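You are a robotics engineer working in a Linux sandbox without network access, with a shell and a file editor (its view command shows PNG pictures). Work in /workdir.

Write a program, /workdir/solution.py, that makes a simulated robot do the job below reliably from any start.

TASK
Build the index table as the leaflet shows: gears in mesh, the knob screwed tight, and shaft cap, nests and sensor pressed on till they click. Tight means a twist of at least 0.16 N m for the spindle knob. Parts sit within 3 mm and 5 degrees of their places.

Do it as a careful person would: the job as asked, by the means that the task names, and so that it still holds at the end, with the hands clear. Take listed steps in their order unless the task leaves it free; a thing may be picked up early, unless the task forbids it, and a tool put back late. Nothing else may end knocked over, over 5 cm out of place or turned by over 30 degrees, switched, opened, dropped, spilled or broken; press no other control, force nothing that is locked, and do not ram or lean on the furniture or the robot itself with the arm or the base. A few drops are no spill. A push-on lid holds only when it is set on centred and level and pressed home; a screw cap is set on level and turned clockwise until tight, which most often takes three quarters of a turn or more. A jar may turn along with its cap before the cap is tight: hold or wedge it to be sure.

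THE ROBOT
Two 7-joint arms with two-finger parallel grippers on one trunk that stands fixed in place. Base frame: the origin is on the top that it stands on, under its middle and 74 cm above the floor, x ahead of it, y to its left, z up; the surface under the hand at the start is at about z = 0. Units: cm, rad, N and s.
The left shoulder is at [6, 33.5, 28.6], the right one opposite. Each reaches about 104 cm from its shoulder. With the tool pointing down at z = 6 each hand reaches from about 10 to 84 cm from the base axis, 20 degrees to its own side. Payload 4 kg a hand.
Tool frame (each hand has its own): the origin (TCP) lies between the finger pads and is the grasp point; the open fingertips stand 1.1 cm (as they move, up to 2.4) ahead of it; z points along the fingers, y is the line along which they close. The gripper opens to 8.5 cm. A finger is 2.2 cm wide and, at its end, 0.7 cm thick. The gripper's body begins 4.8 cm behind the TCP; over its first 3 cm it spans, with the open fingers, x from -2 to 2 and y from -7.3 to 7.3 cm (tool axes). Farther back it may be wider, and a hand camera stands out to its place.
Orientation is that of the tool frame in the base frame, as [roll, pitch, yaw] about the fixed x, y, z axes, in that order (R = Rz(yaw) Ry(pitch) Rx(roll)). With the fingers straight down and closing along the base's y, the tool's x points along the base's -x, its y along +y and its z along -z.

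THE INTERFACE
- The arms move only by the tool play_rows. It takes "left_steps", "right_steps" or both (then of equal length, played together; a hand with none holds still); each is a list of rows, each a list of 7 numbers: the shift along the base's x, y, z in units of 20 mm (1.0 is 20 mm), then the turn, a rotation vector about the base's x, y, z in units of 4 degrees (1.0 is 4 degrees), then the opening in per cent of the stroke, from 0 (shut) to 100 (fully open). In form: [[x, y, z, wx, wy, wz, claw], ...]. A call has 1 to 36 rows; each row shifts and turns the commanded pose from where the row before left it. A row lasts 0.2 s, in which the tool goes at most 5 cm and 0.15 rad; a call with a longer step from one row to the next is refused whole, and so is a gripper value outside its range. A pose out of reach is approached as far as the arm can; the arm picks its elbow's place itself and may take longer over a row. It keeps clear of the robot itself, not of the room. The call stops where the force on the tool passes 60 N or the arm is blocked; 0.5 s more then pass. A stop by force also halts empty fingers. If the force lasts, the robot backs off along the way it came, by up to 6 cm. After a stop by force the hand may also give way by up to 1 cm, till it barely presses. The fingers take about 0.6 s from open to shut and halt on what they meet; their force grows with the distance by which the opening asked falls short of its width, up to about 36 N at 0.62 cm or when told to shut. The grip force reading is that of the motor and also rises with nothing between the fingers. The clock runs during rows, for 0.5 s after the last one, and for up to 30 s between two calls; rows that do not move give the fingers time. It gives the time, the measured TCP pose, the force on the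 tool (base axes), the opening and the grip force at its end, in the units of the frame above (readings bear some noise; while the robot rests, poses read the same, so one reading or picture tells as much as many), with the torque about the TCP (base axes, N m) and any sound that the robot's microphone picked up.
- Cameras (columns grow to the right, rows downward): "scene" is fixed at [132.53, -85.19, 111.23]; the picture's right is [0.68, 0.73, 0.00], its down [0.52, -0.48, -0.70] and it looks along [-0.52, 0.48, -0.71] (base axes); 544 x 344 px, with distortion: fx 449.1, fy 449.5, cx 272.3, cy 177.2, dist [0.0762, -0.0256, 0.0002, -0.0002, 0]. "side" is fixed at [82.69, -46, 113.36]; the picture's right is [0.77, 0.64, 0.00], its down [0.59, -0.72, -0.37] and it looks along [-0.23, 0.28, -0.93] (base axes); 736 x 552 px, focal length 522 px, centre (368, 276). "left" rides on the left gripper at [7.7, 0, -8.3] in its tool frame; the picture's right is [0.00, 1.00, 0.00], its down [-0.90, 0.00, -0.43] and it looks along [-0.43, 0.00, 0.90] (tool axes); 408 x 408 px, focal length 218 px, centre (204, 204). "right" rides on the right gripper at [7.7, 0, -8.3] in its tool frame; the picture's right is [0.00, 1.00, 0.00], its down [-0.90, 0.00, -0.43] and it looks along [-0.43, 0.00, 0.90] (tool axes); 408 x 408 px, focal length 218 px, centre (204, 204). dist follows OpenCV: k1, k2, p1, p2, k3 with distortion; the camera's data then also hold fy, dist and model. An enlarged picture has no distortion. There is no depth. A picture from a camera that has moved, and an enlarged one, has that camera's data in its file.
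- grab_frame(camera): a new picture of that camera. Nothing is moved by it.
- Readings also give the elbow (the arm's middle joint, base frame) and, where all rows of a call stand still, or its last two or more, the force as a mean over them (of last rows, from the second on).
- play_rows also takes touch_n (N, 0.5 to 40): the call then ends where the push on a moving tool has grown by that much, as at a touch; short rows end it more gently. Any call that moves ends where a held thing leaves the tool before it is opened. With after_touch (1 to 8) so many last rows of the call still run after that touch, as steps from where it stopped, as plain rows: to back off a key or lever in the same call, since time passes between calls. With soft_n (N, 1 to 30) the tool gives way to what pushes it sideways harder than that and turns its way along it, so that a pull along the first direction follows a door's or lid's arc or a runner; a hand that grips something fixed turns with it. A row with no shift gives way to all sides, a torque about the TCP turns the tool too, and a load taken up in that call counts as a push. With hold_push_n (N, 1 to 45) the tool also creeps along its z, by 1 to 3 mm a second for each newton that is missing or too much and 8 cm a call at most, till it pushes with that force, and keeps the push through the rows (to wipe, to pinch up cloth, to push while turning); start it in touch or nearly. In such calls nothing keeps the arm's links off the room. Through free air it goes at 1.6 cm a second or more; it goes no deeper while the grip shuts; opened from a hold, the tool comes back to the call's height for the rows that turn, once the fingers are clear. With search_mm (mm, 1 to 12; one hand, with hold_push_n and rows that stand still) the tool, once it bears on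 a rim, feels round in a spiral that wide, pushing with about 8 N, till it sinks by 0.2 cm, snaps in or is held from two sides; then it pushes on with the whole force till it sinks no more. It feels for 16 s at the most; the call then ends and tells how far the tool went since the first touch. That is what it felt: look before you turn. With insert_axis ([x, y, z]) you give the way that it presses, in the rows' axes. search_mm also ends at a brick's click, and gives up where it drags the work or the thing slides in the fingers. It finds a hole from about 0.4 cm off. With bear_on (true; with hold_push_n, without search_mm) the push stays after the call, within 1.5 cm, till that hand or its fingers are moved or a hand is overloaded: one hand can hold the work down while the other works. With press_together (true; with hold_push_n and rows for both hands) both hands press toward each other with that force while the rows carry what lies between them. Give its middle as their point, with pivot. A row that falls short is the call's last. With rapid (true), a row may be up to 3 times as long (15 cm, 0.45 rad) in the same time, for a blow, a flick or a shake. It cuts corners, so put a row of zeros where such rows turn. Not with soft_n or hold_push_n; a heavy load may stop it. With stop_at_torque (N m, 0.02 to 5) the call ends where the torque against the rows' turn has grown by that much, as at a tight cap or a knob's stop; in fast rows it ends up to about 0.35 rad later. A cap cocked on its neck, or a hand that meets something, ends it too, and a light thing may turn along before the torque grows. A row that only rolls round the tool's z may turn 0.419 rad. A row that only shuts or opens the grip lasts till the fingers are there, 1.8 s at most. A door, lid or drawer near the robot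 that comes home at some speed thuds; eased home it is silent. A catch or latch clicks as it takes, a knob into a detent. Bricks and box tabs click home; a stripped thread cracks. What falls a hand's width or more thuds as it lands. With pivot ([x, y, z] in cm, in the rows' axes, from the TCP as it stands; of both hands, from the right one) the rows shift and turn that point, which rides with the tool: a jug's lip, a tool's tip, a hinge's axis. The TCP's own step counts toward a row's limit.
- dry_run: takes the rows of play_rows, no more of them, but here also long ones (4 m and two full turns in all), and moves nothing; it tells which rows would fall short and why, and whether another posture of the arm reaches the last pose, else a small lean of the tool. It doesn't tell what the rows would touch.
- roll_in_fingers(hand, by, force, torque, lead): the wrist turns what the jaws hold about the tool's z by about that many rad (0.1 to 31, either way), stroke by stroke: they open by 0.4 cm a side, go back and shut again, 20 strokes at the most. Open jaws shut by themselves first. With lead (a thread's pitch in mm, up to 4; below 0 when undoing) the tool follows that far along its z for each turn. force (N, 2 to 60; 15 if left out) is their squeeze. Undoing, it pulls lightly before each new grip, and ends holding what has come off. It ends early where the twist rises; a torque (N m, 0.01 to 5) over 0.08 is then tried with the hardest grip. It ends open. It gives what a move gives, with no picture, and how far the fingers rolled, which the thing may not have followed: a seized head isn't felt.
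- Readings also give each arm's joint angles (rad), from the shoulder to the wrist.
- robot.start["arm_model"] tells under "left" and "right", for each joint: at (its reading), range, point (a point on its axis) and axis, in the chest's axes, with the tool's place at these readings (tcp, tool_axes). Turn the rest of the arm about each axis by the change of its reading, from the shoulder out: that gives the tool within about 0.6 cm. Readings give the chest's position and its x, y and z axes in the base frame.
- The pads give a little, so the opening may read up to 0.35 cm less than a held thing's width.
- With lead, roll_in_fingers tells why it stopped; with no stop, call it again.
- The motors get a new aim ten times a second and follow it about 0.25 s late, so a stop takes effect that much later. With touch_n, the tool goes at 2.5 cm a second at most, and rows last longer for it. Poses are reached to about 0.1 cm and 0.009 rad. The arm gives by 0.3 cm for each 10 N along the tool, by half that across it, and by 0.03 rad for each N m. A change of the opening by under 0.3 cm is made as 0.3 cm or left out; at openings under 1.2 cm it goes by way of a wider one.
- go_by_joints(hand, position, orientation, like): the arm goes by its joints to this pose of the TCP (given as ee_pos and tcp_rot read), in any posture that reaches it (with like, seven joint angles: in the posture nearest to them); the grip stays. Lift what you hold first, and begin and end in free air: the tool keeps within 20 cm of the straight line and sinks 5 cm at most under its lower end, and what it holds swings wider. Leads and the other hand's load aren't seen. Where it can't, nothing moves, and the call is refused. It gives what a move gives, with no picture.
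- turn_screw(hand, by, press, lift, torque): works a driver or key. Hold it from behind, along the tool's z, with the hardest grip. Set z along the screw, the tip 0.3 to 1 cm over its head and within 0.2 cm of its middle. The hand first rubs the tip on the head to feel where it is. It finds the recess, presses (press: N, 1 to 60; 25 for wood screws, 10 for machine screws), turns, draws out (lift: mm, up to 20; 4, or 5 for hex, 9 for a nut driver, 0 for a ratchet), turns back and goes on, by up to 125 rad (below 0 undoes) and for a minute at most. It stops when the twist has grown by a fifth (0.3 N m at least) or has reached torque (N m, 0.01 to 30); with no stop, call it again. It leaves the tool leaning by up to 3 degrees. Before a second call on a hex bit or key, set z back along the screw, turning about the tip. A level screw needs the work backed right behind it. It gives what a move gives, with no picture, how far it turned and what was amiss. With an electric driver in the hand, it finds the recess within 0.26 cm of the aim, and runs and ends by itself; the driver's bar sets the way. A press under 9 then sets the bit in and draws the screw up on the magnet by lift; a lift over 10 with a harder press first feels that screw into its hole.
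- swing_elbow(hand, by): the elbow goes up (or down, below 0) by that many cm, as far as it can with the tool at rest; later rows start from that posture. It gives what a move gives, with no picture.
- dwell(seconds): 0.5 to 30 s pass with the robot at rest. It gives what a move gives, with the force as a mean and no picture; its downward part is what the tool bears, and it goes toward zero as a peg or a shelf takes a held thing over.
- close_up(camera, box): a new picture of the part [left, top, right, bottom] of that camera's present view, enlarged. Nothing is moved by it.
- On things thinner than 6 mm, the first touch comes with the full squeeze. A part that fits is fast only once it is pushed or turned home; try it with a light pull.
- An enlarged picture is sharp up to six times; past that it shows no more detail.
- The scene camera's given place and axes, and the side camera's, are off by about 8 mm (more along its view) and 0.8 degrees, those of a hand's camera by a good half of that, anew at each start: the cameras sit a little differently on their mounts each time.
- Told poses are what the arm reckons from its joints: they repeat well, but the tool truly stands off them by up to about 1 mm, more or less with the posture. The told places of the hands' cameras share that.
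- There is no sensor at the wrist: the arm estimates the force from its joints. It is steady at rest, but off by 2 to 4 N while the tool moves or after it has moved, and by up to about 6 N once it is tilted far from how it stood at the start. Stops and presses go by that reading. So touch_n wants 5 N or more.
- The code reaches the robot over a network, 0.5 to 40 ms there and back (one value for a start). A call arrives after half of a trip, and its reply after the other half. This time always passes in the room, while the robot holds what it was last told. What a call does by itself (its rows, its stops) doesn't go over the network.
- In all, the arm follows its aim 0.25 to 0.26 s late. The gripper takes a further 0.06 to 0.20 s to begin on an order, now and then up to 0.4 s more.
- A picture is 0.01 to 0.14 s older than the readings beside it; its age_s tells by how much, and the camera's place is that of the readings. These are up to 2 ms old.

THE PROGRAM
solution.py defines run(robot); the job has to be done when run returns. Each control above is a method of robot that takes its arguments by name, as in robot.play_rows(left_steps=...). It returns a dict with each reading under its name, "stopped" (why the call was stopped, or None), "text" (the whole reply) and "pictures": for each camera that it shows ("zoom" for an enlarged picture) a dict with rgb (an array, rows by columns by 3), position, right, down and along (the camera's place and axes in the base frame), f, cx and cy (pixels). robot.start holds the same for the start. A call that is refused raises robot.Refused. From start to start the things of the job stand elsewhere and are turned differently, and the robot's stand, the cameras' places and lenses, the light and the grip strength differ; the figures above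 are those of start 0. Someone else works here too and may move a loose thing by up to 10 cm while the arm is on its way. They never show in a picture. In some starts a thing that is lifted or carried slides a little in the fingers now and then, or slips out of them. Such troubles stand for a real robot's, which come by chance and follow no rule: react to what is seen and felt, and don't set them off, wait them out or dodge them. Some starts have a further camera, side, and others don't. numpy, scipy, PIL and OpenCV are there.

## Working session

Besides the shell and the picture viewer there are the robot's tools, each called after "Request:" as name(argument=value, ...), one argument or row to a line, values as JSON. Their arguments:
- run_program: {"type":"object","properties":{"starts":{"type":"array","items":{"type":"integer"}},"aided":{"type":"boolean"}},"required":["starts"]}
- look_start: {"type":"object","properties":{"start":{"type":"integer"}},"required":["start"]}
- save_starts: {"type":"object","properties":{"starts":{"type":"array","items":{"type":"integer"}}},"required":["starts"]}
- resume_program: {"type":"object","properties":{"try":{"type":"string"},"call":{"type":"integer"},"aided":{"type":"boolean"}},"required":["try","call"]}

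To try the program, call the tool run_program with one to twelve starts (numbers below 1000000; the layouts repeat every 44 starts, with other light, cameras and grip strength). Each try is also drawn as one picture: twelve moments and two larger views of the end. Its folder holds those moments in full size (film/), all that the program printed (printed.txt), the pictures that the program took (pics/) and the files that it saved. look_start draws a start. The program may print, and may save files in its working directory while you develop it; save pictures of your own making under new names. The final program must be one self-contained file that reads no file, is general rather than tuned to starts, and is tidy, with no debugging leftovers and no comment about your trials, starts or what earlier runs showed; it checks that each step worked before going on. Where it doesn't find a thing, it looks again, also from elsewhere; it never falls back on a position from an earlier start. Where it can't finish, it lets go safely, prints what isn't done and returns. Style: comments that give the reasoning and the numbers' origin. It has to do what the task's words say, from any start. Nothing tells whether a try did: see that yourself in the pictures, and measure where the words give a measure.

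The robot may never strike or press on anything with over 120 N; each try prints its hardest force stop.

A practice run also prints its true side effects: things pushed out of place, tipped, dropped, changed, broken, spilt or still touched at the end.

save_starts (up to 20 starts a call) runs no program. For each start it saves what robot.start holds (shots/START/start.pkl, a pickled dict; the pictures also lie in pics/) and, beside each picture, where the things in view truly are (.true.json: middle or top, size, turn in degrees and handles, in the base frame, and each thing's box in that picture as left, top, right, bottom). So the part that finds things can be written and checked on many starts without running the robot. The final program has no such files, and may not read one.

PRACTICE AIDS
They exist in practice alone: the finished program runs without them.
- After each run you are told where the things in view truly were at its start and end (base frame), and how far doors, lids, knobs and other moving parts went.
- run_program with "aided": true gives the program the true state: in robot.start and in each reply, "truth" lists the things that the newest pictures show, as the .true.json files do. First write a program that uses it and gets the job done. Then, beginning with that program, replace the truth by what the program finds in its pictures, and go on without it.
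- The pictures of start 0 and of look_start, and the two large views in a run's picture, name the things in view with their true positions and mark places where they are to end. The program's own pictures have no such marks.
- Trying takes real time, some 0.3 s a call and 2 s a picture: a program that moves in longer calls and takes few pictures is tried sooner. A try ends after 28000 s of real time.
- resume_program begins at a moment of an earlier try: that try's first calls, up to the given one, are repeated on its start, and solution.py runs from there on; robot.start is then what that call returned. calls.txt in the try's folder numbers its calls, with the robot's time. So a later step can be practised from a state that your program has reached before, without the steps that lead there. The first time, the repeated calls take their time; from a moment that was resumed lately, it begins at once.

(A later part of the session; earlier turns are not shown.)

```bash
cd /workdir && cat src/10_head.py src/20_vision.py
```

```text
"""Builds the index table in the leaflet's order: bearing, large gear, small gear, shaft cap,
index disc, collar, spindle knob, four nests, position sensor.

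The bolted base plate and the leaflet are found in the first pictures. Each hand camera is then
calibrated on the plate, because its told place is some 5 mm off and the parts fit with 0.4 mm
of play. Parts are found and measured by fitting their known edges to enlarged pictures. A part
is set on with the fingers straight down; one that no arm can take so, or that has fallen over,
is first moved with the fingers leaning. A step counts as done once its part is seen in place
and, where there is one, its click was heard or its twist reached; else it is tried anew from
wherever the part now lies. Lengths are in cm, angles in rad, forces in N.
"""
import re
from dataclasses import dataclass, field
from functools import lru_cache, partial
from itertools import product

import cv2
import numpy as np
from scipy.optimize import least_squares
from scipy.sparse.csgraph import dijkstra
from scipy.spatial.transform import Rotation

UP = np.array([0.0, 0.0, 1.0])


class Trouble(Exception):
    """A step did not work out."""


class Refusal(Trouble):
    """The robot would not make a move."""


class Missing(Trouble):
    """A part is nowhere to be seen."""


class Cramped(Trouble):
    """No hand gets to a place with the room that it is to keep."""


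def report(trouble):
    print(f"Note: {trouble}.")


# ---------------------------------------------------------------- geometry

def spin(axis, angle):
    """Rotation matrices about a unit axis, for one angle or an array of them."""
    x, y, z = axis
    cross = np.array([[0.0, -z, y], [z, 0.0, -x], [-y, x, 0.0]])
    angle = np.asarray(angle, float)[..., None, None]
    return np.eye(3) + np.sin(angle) * cross + (1 - np.cos(angle)) * (cross @ cross)


def wrap(angle, period=2 * np.pi):
    return (angle + period / 2) % period - period / 2


def norm(vectors):
    return np.linalg.norm(vectors, axis=-1)


def grid(*axes):
    return np.stack(np.meshgrid(*axes, indexing="ij"), -1).reshape(-1, len(axes))


def span(half, step):
    return np.arange(-round(half / step), round(half / step) + 1) * step


@dataclass
class Pose:
    at: np.ndarray
    axes: np.ndarray = field(default_factory=lambda: np.eye(3))

    @staticmethod
    def flat(x, y, z=0.0, yaw=0.0):
        return Pose(np.array([x, y, z], float), spin(UP, yaw))

    def __call__(self, points):
        return np.asarray(points, float) @ self.axes.T + self.at

    def __mul__(self, other):
        return Pose(self(other.at), self.axes @ other.axes)

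    def inverse(self):
        return Pose(-self.at @ self.axes, self.axes.T)

    def moved(self, shift, turn=(0, 0, 0)):
        """Shifted, and turned about its own origin, both in the outer frame's axes."""
        return Pose(self.at + shift, Rotation.from_rotvec(turn).as_matrix() @ self.axes)

    def spun(self, angles):
        return [self * Pose.flat(0, 0, 0, angle) for angle in angles]

    @property
    def yaw(self):
        """Of a thing on its side, the heading of its own z."""
        if abs(self.axes[2, 2]) < 0.7:
            return np.arctan2(self.axes[1, 2], self.axes[0, 2])
        return np.arctan2(-self.axes[0, 1], self.axes[1, 1])

    @property
    def tilt(self):
        return np.arccos(np.clip(self.axes[2, 2], -1, 1))


def fingers_down(heading, lean=0.0):
    """Tool axes with the hand camera looking toward the heading. A lean above 0 swings the
    fingertips that way and the camera down; the fingers always close along a level line."""
    return spin(UP, heading) @ spin((0, 1, 0), -np.asarray(lean)) @ np.diag([-1.0, 1.0, -1.0])


def box(low, high):
    """A convex solid as rows of (outward normal, offset)."""
    return np.c_[np.vstack([np.eye(3), -np.eye(3)]), np.r_[high, -np.array(low, float)]]


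def placed_solid(solid, pose):
    normals = solid[:, :3] @ pose.axes.T
    return np.c_[normals, solid[:, 3] + normals @ pose.at]


# ---------------------------------------------------------------- what the things look like
# A wire is a set of samples on a thing's sharp edges: for each its point, its tangent and the
# direction from which it can be seen. All sizes were measured in calibrated close-ups.

def ring(radius, z, centre=(0, 0), outward=0.0, upward=1.0):
    angle = np.linspace(0, 2 * np.pi, int(np.clip(24 * radius, 16, 72)), endpoint=False)
    out = np.c_[np.cos(angle), np.sin(angle), 0 * angle]
    return np.stack([radius * out + [*centre, z], np.cross(UP, out), outward * out + upward * UP], 1)


def line(start, end, count, facing=UP):
    start, along = np.array(start, float), np.subtract(end, start)
    points = start + along * ((np.arange(count) + 1) / (count + 1))[:, None]
    return np.stack(np.broadcast_arrays(points, along / norm(along), np.array(facing, float)), 1)


def outline(corners, z, count):
    return np.vstack([line((*a, z), (*b, z), count) for a, b in zip(corners, np.roll(corners, -1, 0))])


def square(half, z):
    return outline(half * np.array([(1, 1), (-1, 1), (-1, -1), (1, -1)]), z, 8)


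def flanks(radius, low, high, eye):
    """The outline of a cylinder round the z axis as seen from the eye."""
    middle, half = np.arctan2(eye[1], eye[0]), np.arccos(min(radius / norm(eye[:2]), 1))
    feet = [spin(UP, middle + side * half)[:, 0] * radius for side in (1, -1)]
    return np.vstack([line(foot + low * UP, foot + high * UP, 10, eye * (1, 1, 0)) for foot in feet])


def placed_wire(wire, pose):
    moved = wire @ pose.axes.T
    moved[:, 0] += pose.at
    return moved


def teeth(count, flank, z, first, samples):
    """Both flanks of each tooth; flank lists (radius, half width) from the root to the tip."""
    tooth = np.vstack([line((r0, side * w0, z), (r1, side * w1, z), samples)
                       for side in (1, -1) for (r0, w0), (r1, w1) in zip(flank, flank[1:])])
    return np.vstack([tooth @ spin(UP, first + 2 * np.pi * k / count).T for k in range(count)])


LARGE_TEETH, SMALL_TEETH = 44, 14
PEGS = np.array([(5.3, 0.0), (0.0, 5.3), (-5.3, 0.0), (0.0, -5.3)])
SHAFT = (7.3, 0.0)      # in the plate's frame: origin under the spindle, x toward the short shaft
STUD = (-7.5, -6.0)
PLATE_TOP, SPINDLE_TOP, SHAFT_TOP, STUD_TOP = 3.0, 11.6, 6.05, 4.52
PLATE_CORNERS = np.array([(-9.25, -7.73), (12.23, -7.73), (12.23, 7.73), (-9.25, 7.73)])
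BENCH_LOW, BENCH_HIGH = np.array([-61.5, -33.5]), np.array([68.5, 46.5])
PLATE_MARKS = np.vstack([
    *(ring(0.34, 3.04, screw) for screw in [(-8.3, 6.8), (11.3, 6.8), (11.3, -6.8)]),
    ring(1.18, 3.76, SHAFT, -1, 0), ring(1.18, PLATE_TOP, SHAFT, 1, 0),
    ring(0.3, SHAFT_TOP, SHAFT), ring(0.5, STUD_TOP, STUD), ring(0.3, SPINDLE_TOP)])
PLATE_WIRE = np.vstack([outline(PLATE_CORNERS, PLATE_TOP, 20), PLATE_MARKS])
SPINDLE_WIRE = np.vstack([ring(0.3, SPINDLE_TOP), ring(0.595, 10.39, outward=1, upward=0.2)])
PLATE_SOLIDS = [box((-9.5, -8, -1), (12.5, 8, PLATE_TOP)), box((-11.7, -3.3, -1), (14.7, 3.3, 0.6)),
                box((5.4, 7, -1), (9.2, 14, 3.6))]      # body, feet, motor
PLATE_POSTS = [(0, 0, 0.6, SPINDLE_TOP), (*SHAFT, 0.4, SHAFT_TOP), (*SHAFT, 1.2, 3.8),
               (*STUD, 0.6, STUD_TOP), (*STUD, 1.2, 3.5)]       # x, y, radius, top
WALLS = [np.array([[1, 0, 0, BENCH_LOW[0] - 2]]), np.array([[0, -1, 0, -BENCH_HIGH[1] - 2]])]

# The leaflet is a board 42 wide that leans back by 19.3 over a height of 26.5.
LEAFLET_CORNERS = np.array([(-21, -9.65, 0), (21, -9.65, 0), (21, 9.0, 26.5), (-21, 9.0, 26.5)])
LEAFLET_FRONT = np.array([0, -26.5, 18.65]) / np.hypot(26.5, 18.65)
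LEAFLET_SOLID = np.vstack([box((-21, -9.65, -1), (21, 9.65, 26.5)),
                           [*LEAFLET_FRONT, LEAFLET_FRONT @ LEAFLET_CORNERS[0]]])
LEAFLET_WIRE = np.vstack([line(a, b, 30, LEAFLET_FRONT)
                          for a, b in zip(LEAFLET_CORNERS, np.roll(LEAFLET_CORNERS, -1, 0))])

# Colours as the (lowest, highest) log ratios red : green and blue : green, counted from the
# bench top's own; that takes out each camera's brightness and colour cast.
COLOURS = {"grey": ((0.14, -0.06), (0.40, 0.32)), "yellow": ((0.15, -2.5), (0.65, -0.13)),
           "red": ((0.55, -0.6), (3.0, 0.4)), "blue": ((-2.5, 0.36), (0.08, 1.3)),
           "teal": ((-2.5, 0.03), (-0.08, 0.30)), "bench": ((-0.1, -0.1), (0.1, 0.08)),
           "room": ((-0.9, -2.5), (0.12, -0.25))}


SURE = 0.6      # the share of a wire on edges from which a fit is believed
ON_SIDE, UPSIDE_DOWN = np.pi / 2, np.pi


@dataclass(frozen=True, eq=False)
class Kind:
    name: str
    colour: str
    wire: np.ndarray
    body: tuple             # stacked cylinders as (radius, top), from the foot up
    width: float            # where the fingers take it
    floor: float            # the fingertips stay above this height
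    period: float = 0.0     # turn after which it looks the same; 0 for a round part
    count: int = 1
    hidden: tuple = ()      # the further edges that show once it has fallen over; the wide parts don't

    @property
    def radius(self):
        return self.body[0][0]

    @property
    def height(self):
        return self.body[-1][1]

    @property
    def reach(self):
        return np.hypot(self.radius, self.height / 2)

    def all_round(self, eye):
        """Its wire from any side."""
        return np.vstack([self.wire, *self.hidden, flanks(self.width / 2, 0.2, self.height - 0.2, eye)])

    def resting(self, spot, yaw=0.0, tilt=0.0):
        """Its pose with the middle over a spot: upright, on its side or upside down."""
        axes = spin(UP, yaw) @ spin((0, 1, 0), tilt)
        lift = self.radius if tilt == ON_SIDE else self.height / 2
        return Pose(spot + lift * UP - self.height / 2 * axes[:, 2], axes)


def peg_wire(eye):
    """A peg of the disc, in the frame of the nest that goes on it."""
    return np.vstack([ring(0.3, 0.73), flanks(0.39, 0.1, 0.6, eye)])


def underside(*radii):
    return np.vstack([ring(radius, 0.0, upward=-1) for radius in radii])


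def hoop(radius, z):
    """An edge round a part's side."""
    return ring(radius, z, outward=1, upward=0)


BEARING = Kind("bearing", "grey", np.vstack([ring(r, 1.0) for r in (1.8, 1.44, 0.945, 0.72)]),
               ((1.8, 1.0),), 3.6, 0.0, hidden=(underside(1.8, 1.44, 0.945, 0.72), hoop(1.8, 0.0), hoop(1.8, 1.0)))
LARGE_GEAR = Kind("large gear", "grey", np.vstack([
    teeth(LARGE_TEETH, [(5.2, 0.25), (5.5, 0.17), (5.75, 0.08)], 0.9, np.pi / LARGE_TEETH, 1),
    ring(1.7, 3.1, outward=0.6), square(1.0, 5.1), ring(0.65, 5.1)]),
    ((5.75, 0.9), (1.7, 3.1), (1.42, 5.1)), 3.4, 1.1, np.pi / 2)
SMALL_GEAR = Kind("small gear", "yellow", np.vstack([
    teeth(SMALL_TEETH, [(1.45, 0.176), (1.75, 0.17), (2.01, 0.065)], 1.4, 0.0, 2), ring(0.44, 1.4)]),
    ((2.0, 1.4),), 4.0, 0.0, 2 * np.pi / SMALL_TEETH, hidden=(underside(0.44), hoop(1.9, 0.0), hoop(1.9, 1.4)))
CAP = Kind("shaft cap", "blue", np.vstack([
    ring(0.75, 1.4), ring(0.9, 1.25, outward=1), ring(0.9, 0.0, outward=1, upward=-0.1)]),
    ((0.9, 1.4),), 1.8, 0.0, hidden=(underside(0.9, 0.5),))
PEG_TOPS = np.vstack([ring(0.3, 1.53, peg) for peg in PEGS])
DISC = Kind("index disc", "red", np.vstack([ring(7.5, 0.78), ring(2.06, 2.3), square(1.046, 2.3), PEG_TOPS]),
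    ((7.5, 0.8), (2.06, 2.3)), 4.1, 0.8, np.pi / 2)
COLLAR = Kind("collar", "yellow", np.vstack([ring(1.6, 1.05), ring(0.72, 1.05), ring(0.64, 0.97, outward=-1)]),
              ((1.6, 1.05),), 3.2, 0.0, hidden=(underside(1.6, 0.72), hoop(1.6, 0.0), hoop(1.6, 1.05)))
KNOB = Kind("spindle knob", "grey", np.vstack([ring(1.4, 1.9), ring(1.59, 1.7, outward=1)]),
            ((1.6, 1.9),), 3.2, 0.0, hidden=(underside(1.6, 0.6), hoop(1.6, 0.0), hoop(1.6, 1.3)))
NEST = Kind("nest", "grey", np.vstack([ring(2.0, 1.8), ring(1.68, 1.8), ring(0.43, 0.72, outward=-1)]),
            ((2.0, 1.8),), 4.0, 0.25, count=4, hidden=(underside(2.0, 0.43), hoop(2.0, 0.0), hoop(2.0, 1.8)))
SENSOR = Kind("position sensor", "teal", np.vstack([
    ring(0.75, 4.6), ring(0.9, 4.45, outward=1), ring(0.9, 3.35, outward=1, upward=-0.1),
    ring(1.0, 1.0, outward=1, upward=0), ring(1.0, 0.0, outward=1, upward=-0.1)]),
    ((1.0, 4.6),), 1.8, 2.0, hidden=(underside(1.0, 0.6),))
KINDS = [BEARING, LARGE_GEAR, SMALL_GEAR, CAP, DISC, COLLAR, KNOB, NEST, SENSOR]


@dataclass(eq=False)
class Part:
    kind: Kind
    pose: Pose

    @property
    def middle(self):
        return self.pose(self.kind.height / 2 * UP)

    @property
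    def tilt(self):
        """0, ON_SIDE or UPSIDE_DOWN, whichever is nearest."""
        return ON_SIDE * round(self.pose.tilt / ON_SIDE)

    @property
    def spot(self):
        """The point under its middle of what it rests on."""
        return self.middle - (self.kind.radius if self.tilt == ON_SIDE else self.kind.height / 2) * UP

    @property
    def wire(self):
        return self.kind.all_round if self.tilt else self.kind.wire

    def face(self):
        """Points on its upper side that have the colour of its kind."""
        radius, top = self.kind.body[0]
        if self.tilt == ON_SIDE:
            return self.pose(line(0.75 * top * UP, 0.95 * top * UP, 8)[:, 0]) + 0.8 * radius * UP
        return self.pose(ring(0.65 * radius, 0.0 if self.tilt else top)[:, 0])

    def posts(self):
        """Upright cylinders (x, y, radius, top) that enclose it."""
        if self.tilt:
            return [(*self.middle[:2], self.kind.reach, 2 * self.middle[2] - self.spot[2])]
        return [(*self.pose.at[:2], radius, self.pose.at[2] + top) for radius, top in self.kind.body]

    def balls(self):
        """Balls (x, y, z, radius) that enclose it; a wide part gets rings of small ones."""
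        radius = self.kind.radius
        if radius < 3:
            return np.array([[*self.middle, self.kind.reach]])
        rims = np.vstack([ring(radius - 1, 0.5)[::4, 0], ring(radius - 3.2, 0.5)[::8, 0]])
        return np.vstack([np.c_[self.pose(rims), np.full(len(rims), 1.4)], [*self.middle, 3.0]])


@dataclass(eq=False)
class Seat:
    """Where a part belongs, in the plate's frame, and the top of the post that it goes on."""
    kind: Kind
    home: Pose      # with the table square to the plate
    post_top: float

    def pose(self, turn):
        """With the table turned."""
        if self.kind is SMALL_GEAR:
            return self.home * Pose.flat(0, 0, 0, -turn * LARGE_TEETH / SMALL_TEETH)
        return Pose.flat(0, 0, 0, turn * (self.kind in (LARGE_GEAR, DISC, NEST))) * self.home


# The leaflet's steps; each height is that of the shoulder or the part that it rests on.
GEAR_SEAT = Seat(LARGE_GEAR, Pose.flat(0, 0, 4.0), SPINDLE_TOP)
DISC_SEAT = Seat(DISC, Pose.flat(0, 0, 7.1), SPINDLE_TOP)
NEST_SEATS = [Seat(NEST, Pose.flat(*peg, 7.9), 8.65) for peg in PEGS]
SEATS = [Seat(BEARING, Pose.flat(0, 0, PLATE_TOP), SPINDLE_TOP), GEAR_SEAT,
         Seat(SMALL_GEAR, Pose.flat(*SHAFT, 3.8), SHAFT_TOP), Seat(CAP, Pose.flat(*SHAFT, 5.3), SHAFT_TOP), DISC_SEAT,
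         Seat(COLLAR, Pose.flat(0, 0, 9.4), SPINDLE_TOP), Seat(KNOB, Pose.flat(0, 0, 10.45), SPINDLE_TOP),
< truncated lines 351-430 >
...s=None):
        """The pixels whose sight reaches down to the height z; worked out on a coarser raster."""
        columns, rows = (np.linspace(1, n - 2, n // 3) for n in self.size)
        points = self.ground(grid(rows, columns)[:, ::-1], z)
        free = in_sight(self.pose.at, points, self.balls if balls is None else balls, solids or self.solids)
        free = free.reshape(len(rows), -1)
        return cv2.resize(free.astype(np.uint8), tuple(map(int, self.size))) > 0

    def place(self, wire, pose):
        """A wire at a pose. One with flanks is given as a function of the eye's place."""
        return placed_wire(wire(pose.inverse()(self.pose.at)) if callable(wire) else wire, pose)

    def shown(self, wire):
        """Which samples of a placed wire face this camera, unhidden."""
        return ((wire[:, 2] * (self.pose.at - wire[:, 0])).sum(1) > 0) & self.sees(wire[:, 0])

    def across(self, wire):
        """The samples' pixels, and the picture's unit vectors along and across their edges."""
        pixels = self.pixel(wire[:, 0])
        along = self.pixel(wire[:, 0] + 0.01 * wire[:, 1]) - pixels
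        along /= norm(along)[:, None] + 1e-9
        return pixels, along, along[:, ::-1] * (1, -1)

    def edges(self, wire, reach):
        """For each sample the nearby edge across it, within reach pixels: its pixel, its normal
        and whether there is one. Colour edges count as much as those of brightness."""
        pixels, along, normal = self.across(wire)
        steps = span(reach + 1, 0.5)
        profile = 0
        for side in (-1.5, 0, 1.5):
            spots = (pixels + side * along)[:, None] + steps[:, None] * normal[:, None]
            spots = np.clip(spots, -9, 9999).astype(np.float32)
            profile = profile + cv2.remap(self.smooth, spots[..., 0], spots[..., 1], cv2.INTER_CUBIC) / 3
        slope = norm(profile[:, 2:] - profile[:, :-2])
        middle, steps = slope[:, 1:-1], steps[2:-2]
        peaks = (middle >= slope[:, 2:]) & (middle > slope[:, :-2]) & (middle > 2.5)    # above the grain
        worth = peaks * np.sqrt(middle) * np.exp(-0.7 * (steps / reach) ** 2)
        best, each = worth.argmax(1), np.arange(len(wire))
        before, peak, after = (slope[each, best + k] for k in range(3))
        offset = steps[best] + 0.25 * (before - after) / np.minimum(before - 2 * peak + after, -1e-6)
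        found = (worth.max(1) > 0) & self.inside(pixels, reach + 2)
        return pixels + np.where(found, offset, 0)[:, None] * normal, normal, found

    def support(self, wire, pose):
        """The share of a wire's visible samples that lie on an edge: grain alone gives about 0.2,
        a true fit over 0.7. Where both sides of a sample are black, a missing edge tells little."""
        wire = self.place(wire, pose)
        wire = wire[self.shown(wire)]
        if len(wire) < 8:
            return 0.0
        pixels, normal, found = self.edges(wire, 4)
        hits = found & (norm(pixels - self.pixel(wire[:, 0])) < 1.0)
        sides = (self.pixel(wire[:, 0]) + np.multiply.outer((-4, 4), normal)).astype(np.float32)
        lit = cv2.remap(self.smooth, sides[..., 0], sides[..., 1], cv2.INTER_LINEAR).max((0, 2)) > DARK
        return hits.sum() / np.where(hits | lit, 1, 0.3).sum()

    def search(self, wire, guesses, half, step, axes=np.eye(3)[:2]):
        """The best pose on rasters round the guesses, shifted along two axes."""
        return self.scan(wire, guesses, grid(*(span(each, step) for each in np.broadcast_to(half, 2))) @ axes, step)

    def scan(self, wire, guesses, shifts, step):
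        """Of the guesses with any of the shifts, which lie a step apart, the pose whose samples
        meet the most contrast across their edges and not along them."""
        sigma = max(0.6 * step * self.scale(guesses[0].at), 0.6)
        blurred = cv2.GaussianBlur(self.smooth, (0, 0), sigma)
        gx, gy = (cv2.Sobel(blurred, -1, *order) * np.hypot(sigma, 1) / 8 for order in ((1, 0), (0, 1)))
        # Doubled angles make an edge's two polarities alike; 3 grey levels is a faint edge.
        power = (gx ** 2 + gy ** 2).sum(-1)
        weight = 1 / (power + 3 * np.sqrt(power) + 1)
        cos2, sin2 = (gx ** 2 - gy ** 2).sum(-1) * weight, (2 * gx * gy).sum(-1) * weight
        field_ = np.pad(cos2 + 1j * sin2, 1)
        best = (-np.inf, guesses[0])
        for guess in guesses:
            placed = self.place(wire, guess)
            placed = placed[self.shown(placed)]
            if len(placed) < 8:
                continue
            normal = self.across(placed)[2] @ (1, -1j)
            pixels = np.clip(self.pixel(placed[:, 0] + shifts[:, None]), -1, self.size).round().astype(int) + 1
            score = (field_[pixels[..., 1], pixels[..., 0]] * normal ** 2).real.mean(1)
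            if score.max() > best[0]:
                best = (score.max(), guess.moved(shifts[score.argmax()]))
        return best[1]

    def refine(self, wire, pose, spread, frame=np.eye(3)):
        """A pose fitted to the edges. spread is how far it may be off: a shift, then a turn, in
        the frame's axes. A robust loss drops samples that caught a shadow or a glint."""
        spread, values = np.array(spread, float), np.zeros(6)

        def moved(trial):
            return pose.moved(frame @ trial[:3], frame @ trial[3:])

        for reach in (5, 3, 2):
            placed = self.place(wire, moved(values))
            pixels, normal, found = self.edges(placed, reach)
            use = found & self.shown(placed)
            points = moved(values).inverse()(placed[use, 0])

            def misfit(trial):
                errors = ((self.pixel(moved(trial)(points)) - pixels[use]) * normal[use]).sum(1) * 4 / reach
                return np.r_[np.sign(errors) * np.sqrt(np.log1p(errors ** 2)), trial / spread]

            values = least_squares(misfit, values, x_scale=spread, max_nfev=12).x
        return moved(values)


def in_sight(eye, points, balls, solids):
    """Whether the lines from the eye to the points miss all balls (x, y, z, radius) and solids."""
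    rays = points - eye
    length = norm(rays)
    rays = (rays / length[:, None]).astype(np.float32)
    centres = (balls[:, :3] - eye).astype(np.float32)
    outside = (centres ** 2).sum(1) - balls[:, 3] ** 2
    ahead = rays @ centres[outside > 0].T
    free = ~((ahead > np.sqrt(outside[outside > 0])) & (ahead < length[:, None] + balls[outside > 0, 3])).any(1)
    for solid in solids:
        rate = rays @ solid[:, :3].T
        meets = (solid[:, 3] - solid[:, :3] @ eye) / np.where(np.abs(rate) < 1e-9, 1e-9, rate)
        enters, leaves = np.where(rate < 0, meets, 0).max(1), np.where(rate >= 0, meets, np.inf).min(1)
        free &= ~((enters < leaves) & (enters < length - 0.3))
    return free


def match_upright(view, kind, guess, half):
    """An upright part's pose on the level of the guess and within half of it."""
    pose, turns = guess, (0.0,)
    if kind is SMALL_GEAR:
        turns = np.arange(6) * kind.period / 6
    if kind is LARGE_GEAR:      # its teeth first, then the tooth that the square points at
        pitch = 2 * np.pi / LARGE_TEETH
        pose = view.search(np.vstack([ring(5.4, 0.9), kind.wire[-56:]]), [pose], half, 0.25)
        pose = view.search(kind.wire, pose.spun(np.arange(6) * pitch / 6), min(half, 0.7), 0.1)
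        pose = view.search(square(1.0, 5.1), pose.spun(np.arange(LARGE_TEETH // 4) * pitch), 0.2, 0.1)
        half, turns = 0.2, span(pitch / 6, pitch / 6)
    if kind is DISC:            # its rim first, then the turn of the pegs and the square
        pose = view.search(ring(7.5, 0.78), [pose], half, 0.2)
        half, turns = 0.3, np.arange(60) * kind.period / 60
    pose = view.search(kind.wire, pose.spun(turns), half, 0.1)
    return view.refine(kind.wire, pose, (0.3, 0.3, FIXED, FIXED, FIXED, 0.1 if kind.period else FIXED))


def match_fallen(view, kind, guess, half):
    """The pose of a part on its side or upside down like the guess, within half of it and half a radian."""
    spot, tilt = Part(kind, guess).spot, Part(kind, guess).tilt
    for half, step, turn in ((half, 0.15, 0.5), (0.2, 0.05, 0.1)):
        yaws = guess.yaw + span(turn * (tilt == ON_SIDE), turn / 4)
        guess = view.search(kind.all_round, [kind.resting(spot, yaw, tilt) for yaw in yaws], half, step)
        spot = Part(kind, guess).spot
    return view.refine(kind.all_round, guess, (0.1, 0.1, FIXED, FIXED, FIXED, 0.05 if tilt == ON_SIDE else FIXED))


def likeness(view, part):
    """How well a part fits the picture: 0 if its colour is wrong."""
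    coloured = view.sample(view.coloured(part.kind.colour), part.face()).mean() > 0.4
    return coloured * view.support(part.wire, part.pose)


def match_part(view, guess, half):
    """A part like the guess as the picture shows it, and how well it fits."""
    part = Part(guess.kind, (match_fallen if guess.tilt else match_upright)(view, guess.kind, guess.pose, half))
    return part, likeness(view, part)


def match_seated(view, guess):
    """A part on its post, where it may be caught up to 2.2 too high, and how well it fits."""
    kind = guess.kind
    poses = guess.pose.spun(span(min(kind.period / 2, 0.23), 0.1 / kind.radius))
    pose = view.scan(kind.wire, poses, grid(span(0.1, 0.1), span(0.1, 0.1), np.arange(-0.3, 2.3, 0.1)), 0.07)
    pose = view.refine(kind.wire, pose, (0.05, 0.05, 0.2, FIXED, FIXED, 0.05 if kind.period else FIXED))
    return Part(kind, pose), likeness(view, Part(kind, pose))


def match_table(view, plate, filled):
    """The table's turn from the plate's axes, and how well that fits. The large gear tells it or,
    once the disc hides that, the pegs and the nests on them."""
    if DISC_SEAT in filled:
        nests = [placed_wire(NEST.wire, seat.home) for seat in filled if seat.kind is NEST]
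        wire = np.vstack([placed_wire(PEG_TOPS, DISC_SEAT.home), *nests])
        pose = view.search(wire, plate.spun(span(np.pi, 0.015)), 0.1, 0.1)
        pose = view.refine(wire, pose, (0.05, 0.05, 0.1, FIXED, FIXED, 0.05))
    else:
        wire, pose = LARGE_GEAR.wire, match_upright(view, LARGE_GEAR, plate * GEAR_SEAT.home, 0.1)
    return wrap(pose.yaw - plate.yaw), view.support(wire, pose)


def match_held(view, tool, held):
    """A held part's pose in the tool's frame, and how well it fits. Between the pads it can slide
    by about 1, tip, and roll a little. A slide along the line of sight only changes its size in
    the picture, so several distances are tried; the nearer a fit is to the known hold, the likelier."""
    kind, expected, sideways = held.kind, tool * held.pose, tool.axes[:, 1]
    sight = tool(held.middle) - view.pose.at
    plane = np.array([sight, np.cross(sight, sideways)]) / norm(sight)

    def search(pose, half, step, tip):
        tipped = [pose.moved(0 * UP, angle * sideways) for angle in span(tip, min(2 * step / kind.reach, tip / 2))]
        rolls = span(0.3 / kind.reach * bool(kind.period), step / kind.reach)
        return view.search(kind.wire, [each for guess in tipped for each in guess.spun(rolls)], half, step, plane)

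    coarse = max(0.025 * kind.reach, 0.07)
    starts = [search(expected.moved(farther * plane[0]), (0, 1.2), coarse, 0.35) for farther in span(1.2, 0.4)]
    spread = (0.2, 0.05, 0.1, 0.005, 0.05, 0.1 if kind.period else FIXED)
    fits = [view.refine(kind.wire, search(start, (0.15, 0.15), 0.4 * coarse, 0.04), spread, tool.axes)
            for start in [expected] + starts]
    pose = max(fits, key=lambda pose: view.support(kind.wire, pose) - 0.15 * np.tanh(3 * norm(pose.at - expected.at)))
    return tool.inverse() * pose, view.support(kind.wire, pose)


def match_plate(view, guess):
    """The plate's pose in a hand camera's picture. The camera may be 1 nearer or farther than
    told, and a wire of the wrong size catches on the chamfers, so several distances are tried."""
    rough, fits = view.search(PLATE_WIRE, guess.spun(span(0.09, 0.015)), 3.5, 0.35), []
    for farther in span(1.0, 0.5):
        pose = view.search(PLATE_WIRE, rough.moved(farther * view.pose.axes[:, 2]).spun(span(0.03, 0.006)), 0.8, 0.1)
        fits.append(view.refine(PLATE_WIRE, pose, (0.5, 0.5, 0.5, 0.02, 0.02, 0.03)))
    return max(fits, key=partial(view.support, PLATE_WIRE))


def find_plate(views):
    """The plate's pose, to about 2 cm, from wide pictures: a grey rectangle with bench top round
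    it, bolted at a known place on a bench of known outline, which also tells front from back."""
    cells = span(160, 1.0)
    bench_evidence = plate_evidence = 0
    for view in views:
        floor = np.c_[grid(cells, cells), np.zeros(len(cells) ** 2)]
        bench, clear = view.coloured("bench").astype(np.float32), view.open_pixels(0)
        bench_evidence = bench_evidence + view.sample(clear * (bench - view.coloured("room")), floor)
        plate_evidence = plate_evidence + view.sample(clear * (view.coloured("grey") - bench), floor + PLATE_TOP * UP)
    maps = [np.clip(e, -1.5, 1.5).reshape(len(cells), -1).astype(np.float32)
            for e in (bench_evidence, plate_evidence)]
    offsets = grid(span(90, 1.0), span(90, 1.0))
    best = (-np.inf, None)
    for yaw in np.radians(np.arange(0, 360, 2.0)):
        local, score = offsets @ spin(UP, yaw)[:2, :2], 0
        for evidence, low, high, band in ((maps[0], BENCH_LOW, BENCH_HIGH, 6), (maps[1], *PLATE_CORNERS[::2], 4)):
            depth = np.minimum(local - low, high - local).min(1)
            pattern = (np.sign(depth) * (np.abs(depth) < band)).reshape(181, 181).astype(np.float32)
            score = score + cv2.matchTemplate(evidence, pattern / np.abs(pattern).sum(), cv2.TM_CCORR)
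        if score.max() > best[0]:
            x, y = np.unravel_index(score.argmax(), score.shape)
            best = (score.max(), Pose.flat(cells[x + 90], cells[y + 90], 0, yaw))
    return best[1], best[0]


def find_leaflet(views, plate):
    """The leaflet's pose, on the half of the bench behind the plate: a board without any green,
    with the green of the bench or the wall all round its edge."""
    centre = LEAFLET_CORNERS.mean(0)
    edge = LEAFLET_WIRE[::3, 0]
    outward = np.cross(LEAFLET_WIRE[::3, 1], LEAFLET_FRONT)
    points = np.vstack([edge - 1.2 * outward, (edge + centre) / 2, edge + 1.2 * outward])
    signs = np.repeat([1, 0.5, -1], len(edge))
    paper = [view.open_pixels(0) * np.where(view.coloured("bench") | view.coloured("room"), -1, 1) for view in views]
    shifts = np.c_[grid(span(45, 1.0), np.arange(15, 42, 1.0)), np.zeros(91 * 27)]
    best = (-np.inf, None)
    for yaw in span(0.6, 0.04):
        spots = plate(points @ spin(UP, yaw).T + shifts[:, None])
        score = sum(view.sample(image, spots) @ signs for view, image in zip(views, paper)) / np.abs(signs).sum()
        if score.max() > best[0]:
            best = (score.max(), plate * Pose.flat(*shifts[score.argmax()], yaw))
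    return best[1], best[0]
```

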